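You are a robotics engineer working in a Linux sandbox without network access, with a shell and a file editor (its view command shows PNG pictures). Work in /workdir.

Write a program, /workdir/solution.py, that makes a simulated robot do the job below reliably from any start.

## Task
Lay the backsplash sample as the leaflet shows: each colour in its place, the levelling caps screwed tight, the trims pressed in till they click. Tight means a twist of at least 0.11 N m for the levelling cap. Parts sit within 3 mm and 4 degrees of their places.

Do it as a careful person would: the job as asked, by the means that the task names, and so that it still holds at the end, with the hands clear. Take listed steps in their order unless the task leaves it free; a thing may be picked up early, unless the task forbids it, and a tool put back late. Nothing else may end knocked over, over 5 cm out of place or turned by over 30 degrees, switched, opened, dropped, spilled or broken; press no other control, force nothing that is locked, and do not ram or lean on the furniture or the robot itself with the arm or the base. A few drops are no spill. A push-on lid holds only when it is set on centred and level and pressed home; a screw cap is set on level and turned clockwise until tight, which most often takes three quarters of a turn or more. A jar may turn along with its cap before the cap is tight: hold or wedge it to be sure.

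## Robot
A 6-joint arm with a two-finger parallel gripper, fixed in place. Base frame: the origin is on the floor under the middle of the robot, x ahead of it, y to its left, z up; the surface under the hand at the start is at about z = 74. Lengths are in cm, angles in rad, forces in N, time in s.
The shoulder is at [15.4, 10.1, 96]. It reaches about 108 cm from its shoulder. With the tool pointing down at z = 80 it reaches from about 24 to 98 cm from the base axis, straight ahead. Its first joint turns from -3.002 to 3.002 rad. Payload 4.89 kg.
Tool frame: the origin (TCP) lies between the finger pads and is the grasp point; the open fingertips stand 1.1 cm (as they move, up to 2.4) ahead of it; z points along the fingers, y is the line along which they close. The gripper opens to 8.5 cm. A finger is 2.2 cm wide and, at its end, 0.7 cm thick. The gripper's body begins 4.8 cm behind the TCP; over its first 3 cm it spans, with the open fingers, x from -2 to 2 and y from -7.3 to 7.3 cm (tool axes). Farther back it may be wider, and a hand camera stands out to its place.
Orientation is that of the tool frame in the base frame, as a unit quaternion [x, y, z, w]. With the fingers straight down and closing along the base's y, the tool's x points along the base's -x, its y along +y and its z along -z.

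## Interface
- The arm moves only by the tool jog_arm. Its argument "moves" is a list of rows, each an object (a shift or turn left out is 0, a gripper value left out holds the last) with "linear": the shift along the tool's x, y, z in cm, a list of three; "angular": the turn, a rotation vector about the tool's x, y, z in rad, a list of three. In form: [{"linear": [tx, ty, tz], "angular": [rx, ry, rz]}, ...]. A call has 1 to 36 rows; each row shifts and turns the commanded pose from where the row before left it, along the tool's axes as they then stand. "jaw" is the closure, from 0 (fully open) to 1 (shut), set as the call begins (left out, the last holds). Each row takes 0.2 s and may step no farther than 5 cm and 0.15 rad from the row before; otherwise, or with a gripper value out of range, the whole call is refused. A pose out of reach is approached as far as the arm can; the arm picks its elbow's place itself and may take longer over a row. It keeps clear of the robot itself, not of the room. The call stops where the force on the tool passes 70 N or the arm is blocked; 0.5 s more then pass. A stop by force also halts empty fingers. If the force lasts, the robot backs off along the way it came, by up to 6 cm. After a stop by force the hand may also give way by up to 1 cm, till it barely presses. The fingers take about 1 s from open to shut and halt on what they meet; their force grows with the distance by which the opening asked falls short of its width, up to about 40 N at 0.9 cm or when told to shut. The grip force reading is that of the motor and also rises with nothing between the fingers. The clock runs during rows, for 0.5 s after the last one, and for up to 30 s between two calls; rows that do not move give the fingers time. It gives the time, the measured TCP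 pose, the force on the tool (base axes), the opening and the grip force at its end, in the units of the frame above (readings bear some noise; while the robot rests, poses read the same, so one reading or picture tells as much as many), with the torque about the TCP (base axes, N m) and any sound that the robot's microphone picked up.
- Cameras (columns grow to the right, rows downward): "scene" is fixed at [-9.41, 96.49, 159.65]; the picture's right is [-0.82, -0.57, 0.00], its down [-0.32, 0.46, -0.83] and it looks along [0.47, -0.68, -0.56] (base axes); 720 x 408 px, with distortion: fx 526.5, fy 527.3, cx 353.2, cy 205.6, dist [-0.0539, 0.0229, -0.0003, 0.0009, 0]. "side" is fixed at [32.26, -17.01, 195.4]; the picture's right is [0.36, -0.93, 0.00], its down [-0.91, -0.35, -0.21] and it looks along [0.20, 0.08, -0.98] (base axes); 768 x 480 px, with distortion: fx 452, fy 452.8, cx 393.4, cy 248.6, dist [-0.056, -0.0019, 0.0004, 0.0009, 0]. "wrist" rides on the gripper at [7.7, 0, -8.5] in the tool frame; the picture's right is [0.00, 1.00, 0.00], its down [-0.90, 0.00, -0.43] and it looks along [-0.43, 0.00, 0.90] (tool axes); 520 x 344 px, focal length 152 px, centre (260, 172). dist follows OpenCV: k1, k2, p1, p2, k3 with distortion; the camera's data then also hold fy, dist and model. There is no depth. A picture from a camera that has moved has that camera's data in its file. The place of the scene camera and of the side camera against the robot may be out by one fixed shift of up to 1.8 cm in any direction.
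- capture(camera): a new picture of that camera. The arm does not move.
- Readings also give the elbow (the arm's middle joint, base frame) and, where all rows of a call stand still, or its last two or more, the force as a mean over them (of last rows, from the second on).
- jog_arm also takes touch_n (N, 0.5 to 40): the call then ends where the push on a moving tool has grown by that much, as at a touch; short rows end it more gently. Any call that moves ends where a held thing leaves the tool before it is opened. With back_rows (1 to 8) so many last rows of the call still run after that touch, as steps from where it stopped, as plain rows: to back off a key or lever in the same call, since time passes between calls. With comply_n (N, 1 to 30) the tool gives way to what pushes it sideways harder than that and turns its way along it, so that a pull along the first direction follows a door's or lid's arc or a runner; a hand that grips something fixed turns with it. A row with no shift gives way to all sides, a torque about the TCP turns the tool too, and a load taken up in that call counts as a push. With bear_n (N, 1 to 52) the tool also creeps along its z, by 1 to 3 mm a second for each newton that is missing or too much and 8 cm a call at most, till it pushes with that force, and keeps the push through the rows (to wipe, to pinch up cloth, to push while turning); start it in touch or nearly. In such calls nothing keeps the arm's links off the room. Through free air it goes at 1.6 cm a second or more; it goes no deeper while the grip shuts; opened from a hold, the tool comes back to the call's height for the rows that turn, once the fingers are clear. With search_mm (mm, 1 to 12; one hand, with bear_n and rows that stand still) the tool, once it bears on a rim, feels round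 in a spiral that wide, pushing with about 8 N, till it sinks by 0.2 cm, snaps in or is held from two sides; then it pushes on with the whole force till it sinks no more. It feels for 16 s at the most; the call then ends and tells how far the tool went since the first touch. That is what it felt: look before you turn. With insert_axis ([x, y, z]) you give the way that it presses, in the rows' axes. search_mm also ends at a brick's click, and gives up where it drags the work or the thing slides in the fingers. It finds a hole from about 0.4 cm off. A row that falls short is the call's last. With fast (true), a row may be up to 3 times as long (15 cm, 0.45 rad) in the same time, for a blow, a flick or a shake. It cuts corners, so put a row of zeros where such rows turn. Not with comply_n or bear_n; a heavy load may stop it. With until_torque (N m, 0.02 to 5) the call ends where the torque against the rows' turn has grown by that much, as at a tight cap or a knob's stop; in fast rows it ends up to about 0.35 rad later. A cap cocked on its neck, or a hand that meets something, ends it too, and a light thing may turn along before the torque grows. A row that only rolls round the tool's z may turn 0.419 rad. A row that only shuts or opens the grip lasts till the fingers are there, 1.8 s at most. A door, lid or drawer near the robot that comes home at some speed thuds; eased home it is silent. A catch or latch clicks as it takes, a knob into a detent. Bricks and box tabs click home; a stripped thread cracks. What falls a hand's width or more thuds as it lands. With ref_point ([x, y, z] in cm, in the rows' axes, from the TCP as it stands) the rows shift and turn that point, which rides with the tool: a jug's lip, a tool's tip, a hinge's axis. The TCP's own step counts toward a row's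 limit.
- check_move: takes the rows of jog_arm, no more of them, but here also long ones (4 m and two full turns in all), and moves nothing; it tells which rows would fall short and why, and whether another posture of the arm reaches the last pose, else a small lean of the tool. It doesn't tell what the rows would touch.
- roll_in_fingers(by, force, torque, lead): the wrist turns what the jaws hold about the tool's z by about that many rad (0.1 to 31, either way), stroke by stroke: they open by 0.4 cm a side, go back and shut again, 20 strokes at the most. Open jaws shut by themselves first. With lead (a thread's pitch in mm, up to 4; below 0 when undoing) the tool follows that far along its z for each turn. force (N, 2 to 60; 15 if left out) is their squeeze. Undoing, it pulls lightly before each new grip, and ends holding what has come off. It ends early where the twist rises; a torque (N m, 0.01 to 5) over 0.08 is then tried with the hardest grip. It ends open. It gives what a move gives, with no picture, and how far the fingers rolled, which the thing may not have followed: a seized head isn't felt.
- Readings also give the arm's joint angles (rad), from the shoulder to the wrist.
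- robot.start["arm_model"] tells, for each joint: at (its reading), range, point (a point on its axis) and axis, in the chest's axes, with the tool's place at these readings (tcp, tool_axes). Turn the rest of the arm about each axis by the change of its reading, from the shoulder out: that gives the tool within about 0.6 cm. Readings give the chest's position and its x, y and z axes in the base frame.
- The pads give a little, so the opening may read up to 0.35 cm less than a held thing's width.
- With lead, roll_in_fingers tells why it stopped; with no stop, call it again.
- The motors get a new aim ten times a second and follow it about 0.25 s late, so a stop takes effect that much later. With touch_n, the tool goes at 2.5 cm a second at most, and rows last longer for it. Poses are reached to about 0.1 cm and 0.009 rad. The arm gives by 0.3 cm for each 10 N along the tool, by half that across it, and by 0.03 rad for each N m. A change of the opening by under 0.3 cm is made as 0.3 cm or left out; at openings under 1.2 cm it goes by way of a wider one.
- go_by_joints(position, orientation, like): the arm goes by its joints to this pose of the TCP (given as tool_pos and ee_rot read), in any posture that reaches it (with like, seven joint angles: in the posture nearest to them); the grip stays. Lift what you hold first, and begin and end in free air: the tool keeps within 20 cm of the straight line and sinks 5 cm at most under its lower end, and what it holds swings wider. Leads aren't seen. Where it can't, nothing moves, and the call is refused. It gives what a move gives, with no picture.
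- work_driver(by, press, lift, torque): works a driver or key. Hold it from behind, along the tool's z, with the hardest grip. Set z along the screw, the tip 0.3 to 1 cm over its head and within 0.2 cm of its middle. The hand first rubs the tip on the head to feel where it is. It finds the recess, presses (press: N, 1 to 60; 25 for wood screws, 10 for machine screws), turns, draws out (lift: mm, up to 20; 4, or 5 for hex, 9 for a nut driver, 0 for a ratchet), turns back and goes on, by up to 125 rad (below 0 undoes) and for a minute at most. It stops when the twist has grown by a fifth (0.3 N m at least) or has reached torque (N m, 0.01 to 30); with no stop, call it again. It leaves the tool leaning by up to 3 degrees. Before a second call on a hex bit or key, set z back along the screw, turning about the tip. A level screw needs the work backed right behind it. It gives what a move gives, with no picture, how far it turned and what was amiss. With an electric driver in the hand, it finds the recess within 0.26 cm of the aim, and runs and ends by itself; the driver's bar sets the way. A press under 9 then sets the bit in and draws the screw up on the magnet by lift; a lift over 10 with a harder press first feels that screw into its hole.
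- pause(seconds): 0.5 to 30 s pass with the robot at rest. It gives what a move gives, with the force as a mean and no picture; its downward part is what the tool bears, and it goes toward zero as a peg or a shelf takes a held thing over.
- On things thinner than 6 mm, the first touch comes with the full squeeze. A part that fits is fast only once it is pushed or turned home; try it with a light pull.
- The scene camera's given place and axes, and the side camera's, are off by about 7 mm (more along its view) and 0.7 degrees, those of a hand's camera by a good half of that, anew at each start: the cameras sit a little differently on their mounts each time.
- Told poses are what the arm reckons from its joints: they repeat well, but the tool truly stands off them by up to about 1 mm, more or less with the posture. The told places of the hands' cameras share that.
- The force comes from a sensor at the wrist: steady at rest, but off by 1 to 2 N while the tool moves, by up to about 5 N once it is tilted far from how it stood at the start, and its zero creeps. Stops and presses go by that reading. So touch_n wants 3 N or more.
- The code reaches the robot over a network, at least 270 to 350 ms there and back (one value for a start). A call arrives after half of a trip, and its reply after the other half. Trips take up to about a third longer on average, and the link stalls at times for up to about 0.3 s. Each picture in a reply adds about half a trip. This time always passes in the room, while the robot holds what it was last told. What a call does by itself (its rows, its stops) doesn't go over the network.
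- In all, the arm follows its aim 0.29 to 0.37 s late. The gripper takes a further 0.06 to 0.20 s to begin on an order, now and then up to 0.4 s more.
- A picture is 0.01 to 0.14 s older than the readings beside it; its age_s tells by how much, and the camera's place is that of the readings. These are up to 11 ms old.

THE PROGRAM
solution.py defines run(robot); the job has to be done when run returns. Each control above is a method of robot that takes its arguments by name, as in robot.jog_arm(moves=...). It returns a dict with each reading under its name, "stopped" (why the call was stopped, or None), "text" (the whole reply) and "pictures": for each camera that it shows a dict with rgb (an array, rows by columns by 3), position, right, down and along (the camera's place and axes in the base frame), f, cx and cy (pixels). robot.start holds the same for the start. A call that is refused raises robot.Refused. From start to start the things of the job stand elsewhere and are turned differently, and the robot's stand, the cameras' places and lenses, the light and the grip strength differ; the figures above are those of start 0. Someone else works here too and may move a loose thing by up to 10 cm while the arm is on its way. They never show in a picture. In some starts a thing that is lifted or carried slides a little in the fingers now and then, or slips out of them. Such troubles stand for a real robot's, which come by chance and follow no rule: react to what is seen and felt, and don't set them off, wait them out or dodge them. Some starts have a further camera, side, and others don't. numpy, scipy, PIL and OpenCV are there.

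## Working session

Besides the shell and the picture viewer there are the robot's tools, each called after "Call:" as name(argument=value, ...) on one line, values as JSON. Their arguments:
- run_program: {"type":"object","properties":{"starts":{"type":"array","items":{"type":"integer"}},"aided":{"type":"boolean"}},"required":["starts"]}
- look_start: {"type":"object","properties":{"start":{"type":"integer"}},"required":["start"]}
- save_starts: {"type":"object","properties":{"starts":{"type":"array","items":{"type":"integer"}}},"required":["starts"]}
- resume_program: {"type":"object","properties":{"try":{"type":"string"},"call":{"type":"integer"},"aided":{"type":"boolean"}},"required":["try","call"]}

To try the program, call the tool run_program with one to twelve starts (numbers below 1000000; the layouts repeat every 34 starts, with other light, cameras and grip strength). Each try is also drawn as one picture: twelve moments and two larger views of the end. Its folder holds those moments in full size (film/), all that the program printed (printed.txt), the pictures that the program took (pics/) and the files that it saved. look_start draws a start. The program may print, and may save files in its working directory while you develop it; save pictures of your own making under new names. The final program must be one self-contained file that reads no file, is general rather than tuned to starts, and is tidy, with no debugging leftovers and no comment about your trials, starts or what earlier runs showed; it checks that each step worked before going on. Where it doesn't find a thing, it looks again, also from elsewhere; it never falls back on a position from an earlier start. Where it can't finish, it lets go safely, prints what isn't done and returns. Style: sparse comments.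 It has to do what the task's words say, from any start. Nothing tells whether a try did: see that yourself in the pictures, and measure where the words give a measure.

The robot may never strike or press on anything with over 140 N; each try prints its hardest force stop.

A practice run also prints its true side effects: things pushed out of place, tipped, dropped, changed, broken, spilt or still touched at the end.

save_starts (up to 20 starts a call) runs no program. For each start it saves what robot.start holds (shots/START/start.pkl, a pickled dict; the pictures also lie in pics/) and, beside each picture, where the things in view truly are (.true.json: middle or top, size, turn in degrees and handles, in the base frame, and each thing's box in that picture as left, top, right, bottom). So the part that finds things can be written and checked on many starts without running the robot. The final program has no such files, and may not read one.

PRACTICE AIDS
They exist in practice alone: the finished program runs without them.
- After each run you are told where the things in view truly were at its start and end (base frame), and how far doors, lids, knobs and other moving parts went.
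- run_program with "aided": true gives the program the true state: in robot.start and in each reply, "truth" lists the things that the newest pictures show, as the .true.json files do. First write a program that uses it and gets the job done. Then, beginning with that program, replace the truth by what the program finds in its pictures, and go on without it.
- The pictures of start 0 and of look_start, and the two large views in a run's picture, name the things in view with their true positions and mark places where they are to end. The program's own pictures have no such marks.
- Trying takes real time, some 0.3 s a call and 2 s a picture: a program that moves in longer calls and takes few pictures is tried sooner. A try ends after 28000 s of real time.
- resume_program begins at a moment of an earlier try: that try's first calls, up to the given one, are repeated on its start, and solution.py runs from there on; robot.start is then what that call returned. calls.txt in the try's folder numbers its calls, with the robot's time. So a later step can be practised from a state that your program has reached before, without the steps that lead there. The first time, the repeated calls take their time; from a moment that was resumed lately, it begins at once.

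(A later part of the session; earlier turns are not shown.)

```bash
cd /workdir && ls && wc -l src/* && cat src/a_head.py src/b_view.py
```

```text
boards.json
build.sh
dev.py
dl.py
e1.py
e2.py
e3.py
e4.py
geo1.py
geo2.py
lf.py
lib.py
m1.py
m10.py
m2.py
m3.py
m4.py
m5.py
m6.py
m7.py
m8.py
m9.py
pics
runs
shots
show.py
solution.py
src
src_020
start0
sum.py
t1.py
truthlib.py
v
vis.py
x0.py
x1.py
x2.py
x3.py
x4.py
x5.py
x6.py
x7.py
x8.py
x9.py
xlib.py
  109 src/a_head.py
  206 src/b_view.py
   95 src/c_arm.py
  252 src/d_parts.py
  185 src/e_room.py
  282 src/f_hand.py
  265 src/g_job.py
 1394 total
"""Lays the backsplash sample: tiles row by row, then the levelling caps, then the trims.

Lengths are in cm. The board frame has u to the right and v to the back, as seen
from the counter side, and its origin in the middle of the tile field.
"""
from dataclasses import dataclass, replace

import cv2
import numpy as np
from scipy.ndimage import gaussian_filter1d
from scipy.optimize import least_squares
from scipy.spatial.transform import Rotation

# The leaflet's rows in the order of its steps, each from left to right.
ROWS = ((0, ("white", "amber", "teal")),
        (1, ("teal", "white", "amber")),
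        (-1, ("amber", "teal", "white")))
COLOURS = ("white", "amber", "teal")

TABLE_Z = 74.0
BOARD_H, POST_H = 2.0, 2.7
FACE_U, FACE_V, GROOVE, RIM, FRONT_V = 15.57, 8.07, 1.49, 1.21, -9.48
EDGE_U, BACK_V = FACE_U + GROOVE + RIM, FACE_V + GROOVE + RIM
PITCH_U, PITCH_V = 10.4, 5.4
TILE = np.array([10.0, 5.0, 1.0])
TRIM_W, TRIM_H, LONG, SHORT = 1.4, 2.5, 34.0, 16.0
CAP_H, CAP_R, FLANGE_R, FLANGE_H = 2.7, 1.25, 1.8, 0.35
LEAFLET = np.array([42.0, 19.5, 26.5])

MAX_OPENING, FINGER_HALF = 8.52, 1.08
UP = np.array([0.0, 0.0, 1.0])


class Failed(Exception):
    """A step did not work out."""


def rot(vector):
    return Rotation.from_rotvec(vector).as_matrix()


def rotvec(matrix):
    return Rotation.from_matrix(matrix).as_rotvec()


def heading(angle):
    return np.array([np.cos(angle), np.sin(angle), 0.0])


def bearing(vector):
    return float(np.arctan2(vector[1], vector[0]))


def wrap(angle, period=2 * np.pi):
    return (angle + period / 2) % period - period / 2


def flat(vector):
    return float(np.hypot(vector[0], vector[1]))


def at_height(point, z):
    return np.array([point[0], point[1], z], float)


def upright(yaw):
    """Fingers down, with the hand camera looking towards yaw."""
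    return rot(UP * yaw) @ np.diag([-1.0, 1.0, -1.0])


def leaning(yaw, lean, towards):
    """As upright, with the fingers swung out by lean in the direction towards."""
    return rot(lean * heading(towards - np.pi / 2)) @ upright(yaw)


def tip_ahead(opening):
    """How far the fingertips stand ahead of the TCP."""
    return float(np.interp(opening, [0, 1.7, 3.45, 5.05, 6.85, 8.52], [2.39, 2.41, 2.30, 2.11, 1.70, 1.10]))


@dataclass
class Pose:
    p: np.ndarray
    R: np.ndarray

    def __call__(self, points):
        return np.asarray(points, float) @ self.R.T + self.p

    def __matmul__(self, other):
        return Pose(self(other.p), self.R @ other.R)

    def local(self, points):
        return (np.asarray(points, float) - self.p) @ self.R

    def inverse(self):
        return Pose(-self.R.T @ self.p, self.R.T)

    def nudged(self, step):
        """Shifted and turned in its own axes."""
        return Pose(self(step[:3]), self.R @ rot(step[3:6]))

    @property
    def yaw(self):
        return bearing(self.R[:, 0])


def level_pose(point, yaw):
    return Pose(np.array(point, float), rot(UP * yaw))


# ---------------------------------------------------------------- pictures

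def camera_pose(picture):
    axes = np.array([picture["right"], picture["down"], picture["along"]], float).T
    return Pose(np.array(picture["position"], float), Rotation.from_matrix(axes).as_matrix())


def box_corners(low, high):
    return np.array([[x, y, z] for x in (low[0], high[0]) for y in (low[1], high[1]) for z in (low[2], high[2])])


class HandCamera:
    """The hand camera's mount and white balance, as told and as calibrated."""

    def __init__(self, start):
        chest = np.array(start["chest axes"], float).T
        axes = chest @ np.array(start["arm_model"]["tool_axes"], float).T
        tool = Pose(np.array(start["tool_pos"], float), Rotation.from_matrix(axes).as_matrix())
        self.told_mount = tool.inverse() @ camera_pose(start["pictures"]["wrist"])
        self.correction = np.zeros(6)
        self.gains = np.ones(3, np.float32)


class View:
    def __init__(self, camera, picture, opening):
        self.camera, self.opening = camera, opening
        self.raw = np.asarray(picture["rgb"])
        self.told = camera_pose(picture)
        self.tool = self.told @ camera.told_mount.inverse()
        self.f, self.centre = picture["f"], np.array([picture["cx"], picture["cy"]], float)
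        self.refresh()

    def refresh(self):
        self.eye = self.told.nudged(self.camera.correction)
        self.clear = self.beside_gripper()
        rgb = self.raw.astype(np.float32) * self.camera.gains
        self.rgb = rgb / np.float32(np.median(rgb[:len(rgb) * 3 // 5].mean(2)) + 1)

    def project(self, points, eye=None):
        q = (eye or self.eye).local(points)
        return self.f * q[..., :2] / np.maximum(q[..., 2:], 0.5) + self.centre

    def on_plane(self, pixels, z):
        pixels = np.asarray(pixels, float)
        rays = np.concatenate([(pixels - self.centre) / self.f, np.ones_like(pixels[..., :1])], -1) @ self.eye.R.T
        return self.eye.p + rays * ((z - self.eye.p[2]) / np.minimum(rays[..., 2:], -0.02))

    def beside_gripper(self):
        half, tip = self.opening / 2, tip_ahead(self.opening)
        parts = [box_corners((-3.8, -3.8, -9), (3.8, 3.8, -6.4)), box_corners((-2.2, -1.6, -9), (2.2, 1.6, -4.8))]
        for side in (np.array([1, 1, 1]), np.array([1, -1, 1])):
            parts.append(side * box_corners((-1.1, half, tip - 4), (1.1, half + 1.2, tip)))
            joint = box_corners((-1.9, half, tip - 5.5), (1.9, half + 3.2, tip - 4.2))
            parts.append(side * np.vstack([joint, box_corners((-1.9, 0.5, -9.5), (1.9, 7, -8))]))
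        covered = np.zeros(self.raw.shape[:2], np.uint8)
        for part in parts:
            outline = np.clip(self.project(self.tool(part)), -3000, 3000).round().astype(np.int32)
            cv2.fillConvexPoly(covered, cv2.convexHull(outline), 1)
        margin = 5 if self.camera.correction.any() else 21
        return 1 - cv2.dilate(covered, np.ones((margin, margin), np.uint8))

    def sample(self, pixels, image=None):
        pixels = np.asarray(pixels, np.float32)
        return cv2.remap(self.rgb if image is None else image, pixels[..., 0], pixels[..., 1],
                         cv2.INTER_CUBIC, borderMode=cv2.BORDER_REPLICATE)

    def shows(self, pixels):
        pixels = np.asarray(pixels, np.float32)
        grid = pixels.reshape(len(pixels), -1, 2)
        return cv2.remap(self.clear, grid[..., 0], grid[..., 1], cv2.INTER_NEAREST).reshape(pixels.shape[:-1]) > 0

    def plan(self, frame, half_u, half_v, step):
        """The picture laid out on the u-v plane of a frame, and where that is valid."""
        u, v = np.meshgrid(np.arange(-half_u, half_u + step / 2, step), np.arange(-half_v, half_v + step / 2, step))
        points = frame(np.dstack([u, v, 0 * u]))
        pixels = self.project(points)
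        return self.sample(pixels), self.shows(pixels) & (self.eye.local(points)[..., 2] > 1)


def outline_points(segments, spacing):
    """Points along 3-D segments, with the direction of each."""
    points, directions = [], []
    for a, b in np.asarray(segments, float):
        length = np.linalg.norm(b - a)
        count = max(2, int(length / spacing))
        points.append(a + np.outer((np.arange(count) + 0.5) / count, b - a))
        directions.append(np.tile((b - a) / length, (count, 1)))
    return np.vstack(points), np.vstack(directions)


def find_edges(view, points, directions, image, reach, least):
    """Where image falls most steeply across each model edge, going from its left to its right.

    Returns the mask of edges found, their pixels and their normals.
    """
    pixels = view.project(points)
    along = view.project(points + 0.05 * directions) - pixels
    along /= np.linalg.norm(along, axis=1, keepdims=True) + 1e-9
    normal = np.c_[-along[:, 1], along[:, 0]]
    steps = np.arange(-reach - 1.5, reach + 1.51, 0.25)
    line = pixels[:, None] + steps[None, :, None] * normal[:, None]
    profile = np.mean([view.sample(line + k * along[:, None], image) for k in (-1.2, 0, 1.2)], axis=0)
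    fall = -4 * gaussian_filter1d(profile, 2.0, axis=1, order=1, mode="nearest")
    peak = (fall[:, 1:-1] >= fall[:, :-2]) & (fall[:, 1:-1] > fall[:, 2:]) & (np.abs(steps[1:-1]) <= reach)
    score = peak * fall[:, 1:-1] * np.exp(-0.5 * (steps[1:-1] / reach) ** 2)
    best, rows = score.argmax(1) + 1, np.arange(len(points))
    before, top, after = fall[rows, best - 1], fall[rows, best], fall[rows, best + 1]
    offset = steps[best] + 0.125 * (before - after) / np.minimum(before - 2 * top + after, -1e-9)
    found = pixels + offset[:, None] * normal
    good = peak[rows, best - 1] & (top > least) & view.shows(found - 2 * normal) & view.shows(found + 2 * normal)
    return good, found, normal


def solve(residuals, start, spread, centre=None):
    """Robust least squares with a Gaussian prior of the given spread."""
    centre = np.zeros(len(start)) if centre is None else centre

    def cost(x):
        r = residuals(x) / 0.35
        return np.r_[0.35 * r * np.sqrt(np.log1p(r * r + 1e-12) / (r * r + 1e-12)), (x - centre) / spread]
    return least_squares(cost, start, x_scale=spread, max_nfev=25).x


# ---------------------------------------------------------------- the board

def board_outline(inner=True):
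    """The top edges of the board, each with the grey surface on its left."""
    a, b, c, d = FACE_U, FACE_V, FACE_U + GROOVE, FACE_V + GROOVE
    edges = [((c, d), (c, -b)), ((-c, d), (c, d)), ((-c, -b), (-c, d)),
             ((EDGE_U, FRONT_V), (EDGE_U, BACK_V)), ((EDGE_U, BACK_V), (-EDGE_U, BACK_V)),
             ((-EDGE_U, BACK_V), (-EDGE_U, FRONT_V)), ((-EDGE_U, FRONT_V), (EDGE_U, FRONT_V))]
    if inner:
        edges += [((a, -b), (a, b)), ((a, b), (-a, b)), ((-a, b), (-a, -b))]
    return outline_points([[(*p, 0), (*q, 0)] for p, q in edges], 0.8)


def greyness(view):
    """High on the board's grey, low on both the groove's wood and its dark walls."""
    return view.rgb.mean(2) - 1.1 * (view.rgb[..., 0] - view.rgb[..., 2])


def spot_board(view, z, near=None):
    """Matches a drawing of the board against the picture. Returns (score, pose)."""
    step = 0.5
    u, v = np.meshgrid(np.arange(-20, 20.1, step), np.arange(-12.5, 12.6, step))
    drawing = np.full(u.shape, 0.4, np.float32)
    drawing[(abs(u) < EDGE_U) & (v > FRONT_V) & (v < BACK_V)] = 0
    drawing[(abs(u) < FACE_U + GROOVE) & (v > -FACE_V) & (v < FACE_V + GROOVE)] = 0.9
    drawing[(abs(u) < FACE_U) & (v < FACE_V) & (v > FRONT_V)] = 0
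    drawing = cv2.GaussianBlur(drawing, (0, 0), 0.8)
    if near is None:
        middle, half, yaws = view.on_plane(view.centre, z), 70, np.radians(np.arange(0, 360, 4))
    else:
        middle, half, yaws = near.p, 26, near.yaw + np.radians(np.arange(-5, 5.1, 0.5))
    best = (-1.0, None)
    for yaw in yaws:
        frame = level_pose(middle, yaw)
        rgb, valid = view.plan(frame, half, half, step)
        if valid.sum() < drawing.size / 2:
            continue
        warmth = np.log(np.maximum(rgb[..., 0], 0.1) / np.maximum(rgb[..., 2], 0.1))
        usual = np.median(warmth[valid])
        warmth = np.where(valid, np.clip(warmth, usual - 0.35, usual + 0.45), usual).astype(np.float32)
        warmth += np.float32(0.01) * (np.indices(warmth.shape).sum(0) % 2).astype(np.float32)
        _, score, _, corner = cv2.minMaxLoc(cv2.matchTemplate(warmth, drawing, cv2.TM_CCOEFF_NORMED))
        if score > best[0]:
            best = (score, level_pose(frame([corner[0] * step - half + 20, corner[1] * step - half + 12.5, 0]), yaw))
    return best


def balance_white(view, board):
    rgb, valid = view.plan(board, 14, 7, 0.5)
    grey = np.median(rgb[valid], axis=0)
    view.camera.gains *= (grey.mean() / grey).astype(np.float32)


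def calibrate(views, board, height_spread):
    """Fits the board's pose and the camera's mount together. Returns (board, share of edges that agree)."""
    camera = views[0].camera
    points, directions = board_outline()
    centre = np.r_[board.p, board.yaw, np.zeros(6)]
    x = np.r_[board.p, board.yaw, camera.correction]
    spread = np.array([2, 2, height_spread, 0.1, 0.6, 0.6, 0.8, 0.01, 0.01, 0.01])
    images = [greyness(view) for view in views]
    agree = 0.0
    for tolerance in (1.1, 0.7, 0.4, 0.25, 0.2):
        board = level_pose(x[:3], x[3])
        matches, in_view = [], 0
        for view, image in zip(views, images):
            view.eye = view.told.nudged(x[4:])
            reach = max(1.5, tolerance * view.f / np.linalg.norm(view.eye.p - board.p))
            matches.append(find_edges(view, board(points), directions @ board.R.T, image, reach, 0.03))
            in_view += view.shows(view.project(board(points))).sum()

        def residuals(y):
            world = level_pose(y[:3], y[3])(points)
            return np.concatenate([((view.project(world[good], view.told.nudged(y[4:])) - found[good])
                                    * normal[good]).sum(1) for view, (good, found, normal) in zip(views, matches)])
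        x = solve(residuals, x, spread, centre)
        agree = (np.abs(residuals(x)) < 0.6).sum() / max(in_view, 1)
    camera.correction = x[4:]
    for view in views:
        view.refresh()
    return level_pose(x[:3], x[3]), agree
```

```bash
cd /workdir && cat src/c_arm.py src/d_parts.py
```

```text
# ---------------------------------------------------------------- the arm

STILL = {"linear": [0.0, 0.0, 0.0]}
PIVOT = np.array([6.0, 0.0, 0.0])


def radius(point):
    return flat(point - PIVOT)


def azimuth(point):
    return bearing(point - PIVOT)


def natural_yaw(point):
    """The yaw at which the wrist is in the middle of its range."""
    return azimuth(point) - np.arcsin(min(12.7 / radius(point), 1.0))


def tool_yaw(pose):
    """The yaw of a tool pose, counted on from the middle of the wrist's range."""
    m = pose.R @ upright(0).T
    middle = natural_yaw(pose([0, 0, -24]))
    return middle + wrap(np.arctan2(m[1, 0] - m[0, 1], m[0, 0] + m[1, 1]) - middle)


class Arm:
    """Keeps track of the commanded pose (goal) beside the measured one (pose)."""

    def __init__(self, robot):
        self.robot = robot
        self.camera = HandCamera(robot.start)
        self.read(robot.start)
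        self.goal = self.pose

    def read(self, reply):
        self.reply, self.stopped = reply, reply.get("stopped")
        self.pose = Pose(np.array(reply["tool_pos"], float), Rotation.from_quat(reply["ee_rot"]).as_matrix())
        self.force, self.torque = np.array(reply["contact_force"], float), np.array(reply["ft_torque"], float)
        self.opening = float(reply["opening"])

    def waypoints(self, targets, step, turn):
        poses = [self.goal]
        for target in targets:
            a = poses[-1]
            spin = rot(UP * (tool_yaw(target) - tool_yaw(a)))
            rest = rotvec(target.R @ (spin @ a.R).T)
            angle = abs(tool_yaw(target) - tool_yaw(a)) + np.linalg.norm(rest)
            count = int(np.ceil(max(np.linalg.norm(target.p - a.p) / step, angle / turn, 1e-6)))
            for k in np.arange(1, count + 1) / count:
                R = rot(k * rest) @ rot(UP * k * (tool_yaw(target) - tool_yaw(a))) @ a.R
                poses.append(Pose(a.p + k * (target.p - a.p), R))
        return poses

    def move(self, *targets, step=4.0, turn=0.14, settle=2, **options):
        """Goes through the poses. Returns why it was stopped, or None."""
        poses = self.waypoints(targets, step, turn)
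        poses += [poses[-1]] * settle
        for first in range(0, len(poses) - 1, 36):
            part = poses[first:first + 37]
            rows = [{"linear": a.local(b.p).tolist(), "angular": rotvec(a.R.T @ b.R).tolist()}
                    for a, b in zip(part, part[1:])]
            self.read(self.robot.jog_arm(moves=rows, **options))
            self.goal = part[-1]
            if self.stopped:
                self.goal = self.nearest_on(part)
                return self.stopped
        if settle >= 2 and np.linalg.norm(self.force) < 4:
            self.resync()
        return None

    def nearest_on(self, poses):
        fine = [Pose(a.p + k * (b.p - a.p), a.R @ rot(k * rotvec(a.R.T @ b.R)))
                for a, b in zip(poses, poses[1:]) for k in np.linspace(0, 1, 11)]
        best = min(fine, key=lambda q: np.linalg.norm(q.p - self.pose.p) + 10 * np.linalg.norm(q.R - self.pose.R))
        return best if np.linalg.norm(best.p - self.pose.p) < 0.6 else self.pose

    def resync(self):
        """Drops whatever lies between goal and pose beyond the arm's own scatter."""
        shift, twist = self.pose.p - self.goal.p, rotvec(self.pose.R @ self.goal.R.T)
        self.goal = Pose(self.pose.p - np.clip(shift, -0.06, 0.06), rot(-np.clip(twist, -0.005, 0.005)) @ self.pose.R)

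    def shift(self, vector, **options):
        return self.move(Pose(self.goal.p + vector, self.goal.R), **options)

    def wait(self, rows=3, **options):
        self.read(self.robot.jog_arm(moves=[STILL] * rows, **options))

    def grip(self, opening):
        self.wait(1, jaw=float(np.clip(1 - opening / MAX_OPENING, 0, 1)))

    def look(self):
        return View(self.camera, self.robot.capture(camera="wrist")["pictures"]["wrist"], self.opening)


# ---------------------------------------------------------------- the parts

PLAN_STEP = 0.4


@dataclass(eq=False)
class Part:
    """A tile, cap or trim. Its pose is at the middle of its underside, with x along it."""
    kind: str
    size: np.ndarray
    pose: Pose
    colour: str = ""
    seen_from: float = 99.0
    sightings: int = 1

    @property
    def lying(self):
        return self.kind in ("long", "short") and self.size[1] > self.size[2]

    def moved(self, pose):
        return replace(self, pose=pose)

    def distance(self, points):
        """From the footprint, negative inside it."""
        q = np.abs(self.pose.local(points)[..., :2])
        if self.kind == "cap":
            return np.linalg.norm(q, axis=-1) - FLANGE_R
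        q = q - self.size[:2] / 2
        return np.linalg.norm(np.maximum(q, 0), axis=-1) + np.minimum(q.max(-1), 0)

    def corners(self):
        """Points that span its outline, in its own axes."""
        if self.kind == "cap":
            ring = np.array([heading(a) for a in np.linspace(0, 2 * np.pi, 24, endpoint=False)])
            return np.vstack([ring * FLANGE_R, ring * FLANGE_R + UP * FLANGE_H, ring * CAP_R + UP * CAP_H])
        return box_corners(self.size * [-0.5, -0.5, 0], self.size * [0.5, 0.5, 1])

    def grid(self, share=1.0, z=0.0):
        x, y = np.meshgrid(*(np.linspace(-0.5, 0.5, max(3, int(n / 0.8))) * n * share for n in self.size[:2]))
        return self.pose(np.c_[x.ravel(), y.ravel(), np.full(x.size, z)])


def sizes_of(kind):
    if kind in ("long", "short"):
        length = LONG if kind == "long" else SHORT
        return [np.array([length, TRIM_W, TRIM_H]), np.array([length, TRIM_H, TRIM_W])]
    return [TILE if kind == "tile" else np.array([2 * FLANGE_R, 2 * FLANGE_R, CAP_H])]


def ramp(value, zero, one):
    return np.clip((value - zero) / (one - zero), 0, 1).astype(np.float32)


def hues(rgb):
    """Redness, yellowness and brightness on a log scale."""
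    log = np.log(np.maximum(rgb, 0.03))
    return log[..., 0] - log[..., 1], log[..., 1] - log[..., 2], log[..., 1]


def contrast(view, part):
    """A picture in which the part is higher than what lies round it."""
    r, g, b = np.moveaxis(view.rgb, -1, 0)
    if part.kind == "tile":
        return {"teal": 1.5 * (g - r), "amber": 0.8 * (r - b), "white": 0.4 * (g + b)}[part.colour]
    if part.kind == "cap":
        return 1.2 * (r - g)
    return -0.7 * g - 1.2 * np.abs(r - b + 0.05) / (g + 0.1)


def colour_of(view, part):
    """Glare only ever bleaches a tile, so a little colour outweighs much white."""
    pixels = view.project(part.grid(0.8, TILE[2]))
    red, yellow, _ = hues(view.sample(pixels[None])[0][view.shows(pixels)])
    teal, amber = (red < -0.22).sum(), (yellow > 0.42).sum()
    return "white" if max(teal, amber) < 0.2 * len(red) else "teal" if teal > amber else "amber"


def silhouette(view, part):
    """Points on the part's outline as this view sees it, their directions and their weights."""
    corners = part.corners()
    inset, rounding = {"cap": (0, 0), "tile": (0.08, 0.08)}.get(part.kind, (0.36, 0.28))
    corners = corners - inset * np.sign(corners - UP * part.size[2] / 2)
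    hull = cv2.convexHull(view.project(part.pose(corners)).astype(np.float32), clockwise=True, returnPoints=False)
    ring = corners[hull.ravel()]
    segments = [(a, b) for a, b in zip(ring, np.roll(ring, -1, 0)) if abs(a[2] - b[2]) < 0.5]
    points, directions = outline_points(segments, 0.25)
    weights = np.where((points[:, 2] > 0.5) | (part.kind == "cap"), 1.0, 0.4)
    outwards = np.cross(points - part.pose.local(view.eye.p), directions)
    return points + rounding * outwards / np.linalg.norm(outwards, axis=1, keepdims=True), directions, weights


def fit_part(view, part, spread=(1, 1, 0, 0, 0, 0.2), tolerances=(1.2, 0.7, 0.4, 0.25)):
    """Moves the part onto its outline, in the directions that have a spread.

    Returns it with the share of its outline that agrees and with the number of ends that do.
    """
    image = contrast(view, part)
    scale = view.f / np.linalg.norm(view.eye.p - part.pose.p)
    spread = np.r_[spread, 0.4] * [1, 1, 1, 1, 1, part.kind != "cap", 1]
    free, start = spread > 0, part.pose
    x = np.zeros(7)

    def filled(values):
        x[free] = values
        return x
    for tolerance in tolerances:
        points, directions, weights = silhouette(view, part)
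        good, found, normal = find_edges(view, part.pose(points), directions @ part.pose.R.T, image,
                                         max(1.5, tolerance * scale), 0.04)
        if good.sum() < 6:
            return part, 0.0, 0

        def residuals(y):
            return ((view.project(start.nudged(y)(points)) - found) * normal).sum(1) + y[6]
        filled(solve(lambda y: (residuals(filled(y)) * weights)[good], x[free], spread[free]))
        part = part.moved(start.nudged(x))
    agrees = good & (np.abs(residuals(x)) < max(1.0, 0.17 * scale))
    shown = view.shows(view.project(part.pose(points))) | agrees
    ends = [(np.abs(directions[:, 1]) > 0.9) & (side * points[:, 0] > 0) for side in (-1, 1)]
    return (part, weights[agrees].sum() / max(weights[shown].sum(), 0.5 * weights.sum()),
            sum(agrees[end].sum() >= max(1, 0.4 * end.sum()) for end in ends))


def blur(image, sigma):
    small = cv2.resize(image, None, fx=0.25, fy=0.25, interpolation=cv2.INTER_AREA)
    return cv2.resize(cv2.GaussianBlur(small, (0, 0), sigma / PLAN_STEP / 4), image.shape[::-1])


class Plan:
    """One view laid out on the table, sorted into wood, tile, cap and trim."""

    def __init__(self, view, board):
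        self.frame = level_pose(at_height(board([0, 6, 0]), board.p[2] - BOARD_H + 1), board.yaw)
        half = np.array([70.0, 42.0])
        rgb, self.valid = view.plan(self.frame, *half, PLAN_STEP)
        v, u = np.indices(self.valid.shape)
        away = self.frame(np.dstack([u * PLAN_STEP - half[0], v * PLAN_STEP - half[1], 0 * u])) - view.eye.p
        self.valid &= np.hypot(away[..., 0], away[..., 1]) < -1.7 * away[..., 2]
        self.half = half
        self.view, self.outside = view, np.ones(self.valid.shape, np.float32)
        self.hide(board(box_corners((-EDGE_U, FRONT_V, -BOARD_H), (EDGE_U, BACK_V, 0))))
        red, yellow, bright = hues(rgb)
        self.warm = ramp(red + yellow, 0.04, 0.14) * (red + yellow < 0.7)
        wood = self.valid * self.outside * self.warm
        for _ in range(3):
            usual = ((blur(wood * bright, 4) + 0.03 * blur(wood * bright, 14))
                     / (blur(wood, 4) + 0.03 * blur(wood, 14) + 1e-6))
            wood = wood * (np.abs(bright - usual) < 0.3)
        bright = bright - usual
        cap = ramp(red, 0.25, 0.45) * ramp(red - 0.6 * yellow, -0.1, 0.05)
        teal, amber = ramp(red, -0.1, -0.3), ramp(yellow, 0.35, 0.6) * (1 - cap)
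        white = ramp(bright, 0.12, 0.28) * ramp(red + yellow, 0.2, 0.1)
        dark = ramp(bright, -0.15, -0.35) * ramp(red + yellow, 0.2, 0.08) * (1 - teal)
        self.maps = {"tile": np.maximum.reduce([teal, amber, white]), "cap": cap, "long": dark, "short": dark}

    def hide(self, points):
        """Leaves out the cells behind the hull of the points."""
        eye = self.view.eye.p
        behind = eye + (points - eye) * ((self.frame.p[2] - eye[2]) / np.minimum(points[:, 2:] - eye[2], -0.5))
        cells = (self.frame.local(behind)[:, :2] + self.half) / PLAN_STEP
        cv2.fillConvexPoly(self.outside, cv2.convexHull(cells.round().astype(np.int32)), 0)

    def share(self, layer, points):
        """The mean of a layer under those of the points that are in view; None if few are."""
        cells = ((self.frame.local(points)[None, :, :2] + self.half) / PLAN_STEP).astype(np.float32)
        seen, values = (cv2.remap(image.astype(np.float32), cells[..., 0], cells[..., 1], cv2.INTER_NEAREST)
                        for image in (self.valid * self.outside, layer))
        return float(values[seen > 0].mean()) if seen.mean() > 0.4 else None

    def lies_on_wood(self, part):
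        ring = np.array([[x, side * (part.size[1] / 2 + 2.8), 0] for side in (-1, 1)
                         for x in np.linspace(-0.5, 0.5, 15) * part.size[0]])
        sides = [self.share(self.warm, part.pose(half)) for half in (ring[:15], ring[15:])]
        return part.kind == "cap" or np.mean([0.5 if side is None else side for side in sides]) > 0.4

    def candidates(self, kind):
        """Poses at which a box of this kind's size is filled and stands free, the best first."""
        length, width, turns = {"tile": (10, 5, 18), "cap": (3.2, 3.2, 1), "short": (16, 1.4, 36),
                                "long": (34, 1.4, 72)}[kind]
        filled = self.maps[kind] * self.valid * self.outside
        rows, columns = np.nonzero(filled > 0.5)
        if len(rows) < 20:
            return []
        middle = np.array([columns.max() + columns.min(), rows.max() + rows.min()]) / 2
        side = int(np.hypot(np.ptp(rows), np.ptp(columns))) + 20
        crowded = np.maximum(filled, 0.7 * ~self.valid).astype(np.float32)
        layers = np.dstack([filled, crowded]).astype(np.float32)
        found = []
        for yaw in np.arange(turns) * np.pi / turns:
            turn = rot(UP * yaw)[:2, :2]
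            back = np.c_[turn, middle - turn @ [side / 2, side / 2]]
            turned = cv2.warpAffine(layers, back, (side, side), flags=cv2.INTER_LINEAR | cv2.WARP_INVERSE_MAP)

            def total(layer, x, y):
                box = (int(x / PLAN_STEP / 2) * 2 + 1, int(y / PLAN_STEP / 2) * 2 + 1)
                return cv2.boxFilter(turned[..., layer], -1, box, normalize=False), box[0] * box[1]
            inside, count = total(0, length - 0.8, width)
            (near, few), (long, many) = total(1, length + 1.6, width), total(1, length + 4.0, width)
            ends = (long - near) / (many - few)
            (near, few), (wide, many) = total(1, length, width + 1.2), total(1, length, width + 3.6)
            score = inside / count - 0.9 * ends - 0.5 * (wide - near) / (many - few)
            peaks = (score > 0.55) & (score >= cv2.dilate(score, np.ones((7, 7))))
            for row, column in zip(*np.nonzero(peaks)):
                u, v = back @ [column, row, 1] * PLAN_STEP - self.half
                found.append((score[row, column] + 0.01 * inside[row, column] / count,
                              level_pose(self.frame([u, v, -1]), self.frame.yaw + yaw)))
        return [pose for _, pose in sorted(found, key=lambda item: -item[0])]


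def find_parts(plan):
    """The loose parts on the table that a view shows."""
    view, parts = plan.view, []
    for kind in ("tile", "cap", "long", "short"):
        tried = []
        for pose in plan.candidates(kind):
            if any(other.distance(pose.p) < 0.5 for other in tried + parts):
                continue
            fits = []
            for size in sizes_of(kind):
                away = (pose.p - view.eye.p) / (view.eye.p[2] - pose.p[2]) * [1, 1, 0]
                part = Part(kind, size, Pose(pose.p - away * (size[2] / 2 - 1), pose.R))
                if kind == "tile":
                    part.colour = colour_of(view, part)
                fits.append(fit_part(view, part))
            part, agree, ends = max(fits, key=lambda fit: fit[1])
            tried.append(part.moved(pose))
            whole = ends >= {"cap": 0, "tile": 1}.get(kind, 2)
            if (agree > 0.62 and whole and abs(plan.frame.local(part.pose.p)[0]) < 64 and plan.lies_on_wood(part)
                    and all(other.distance(part.pose.p) > 0 for other in parts)):
                part.seen_from = float(np.linalg.norm(view.eye.p - part.pose.p))
                parts.append(part)
    return parts


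def find_leaflet(plans):
    """The middle of the leaflet's lower edge, with y pointing behind it."""
    seen = sum(plan.valid.astype(np.float32) for plan in plans)
    warm = (sum(plan.valid * plan.warm for plan in plans) + 0.05) / (seen + 0.1)
    x, y = np.meshgrid(np.arange(-26, 26.1, PLAN_STEP), np.arange(-3.2, 8.1, PLAN_STEP))
    drawing = ((np.abs(x) > LEAFLET[0] / 2) | (y < 0)).astype(np.float32)
    frame, half, best = plans[0].frame, plans[0].half, (-1.0, None)
    for yaw in np.radians(np.arange(-20, 20.1, 2)):
        window = Pose(frame([0, 20, -1]), frame.R @ rot(UP * yaw))
        u, v = np.meshgrid(np.arange(-48, 48, PLAN_STEP), np.arange(-16, 20, PLAN_STEP))
        cells = ((frame.local(window(np.dstack([u, v, 0 * u])))[..., :2] + half) / PLAN_STEP).astype(np.float32)
        patch = cv2.remap(warm.astype(np.float32), cells[..., 0], cells[..., 1], cv2.INTER_LINEAR, borderValue=0.5)
        _, score, _, (column, row) = cv2.minMaxLoc(cv2.matchTemplate(patch, drawing, cv2.TM_CCOEFF_NORMED))
        if score > best[0]:
            best = (score, Pose(window([u[row, column] + 26, v[row, column] + 3.2, 0]), window.R))
    return best
```

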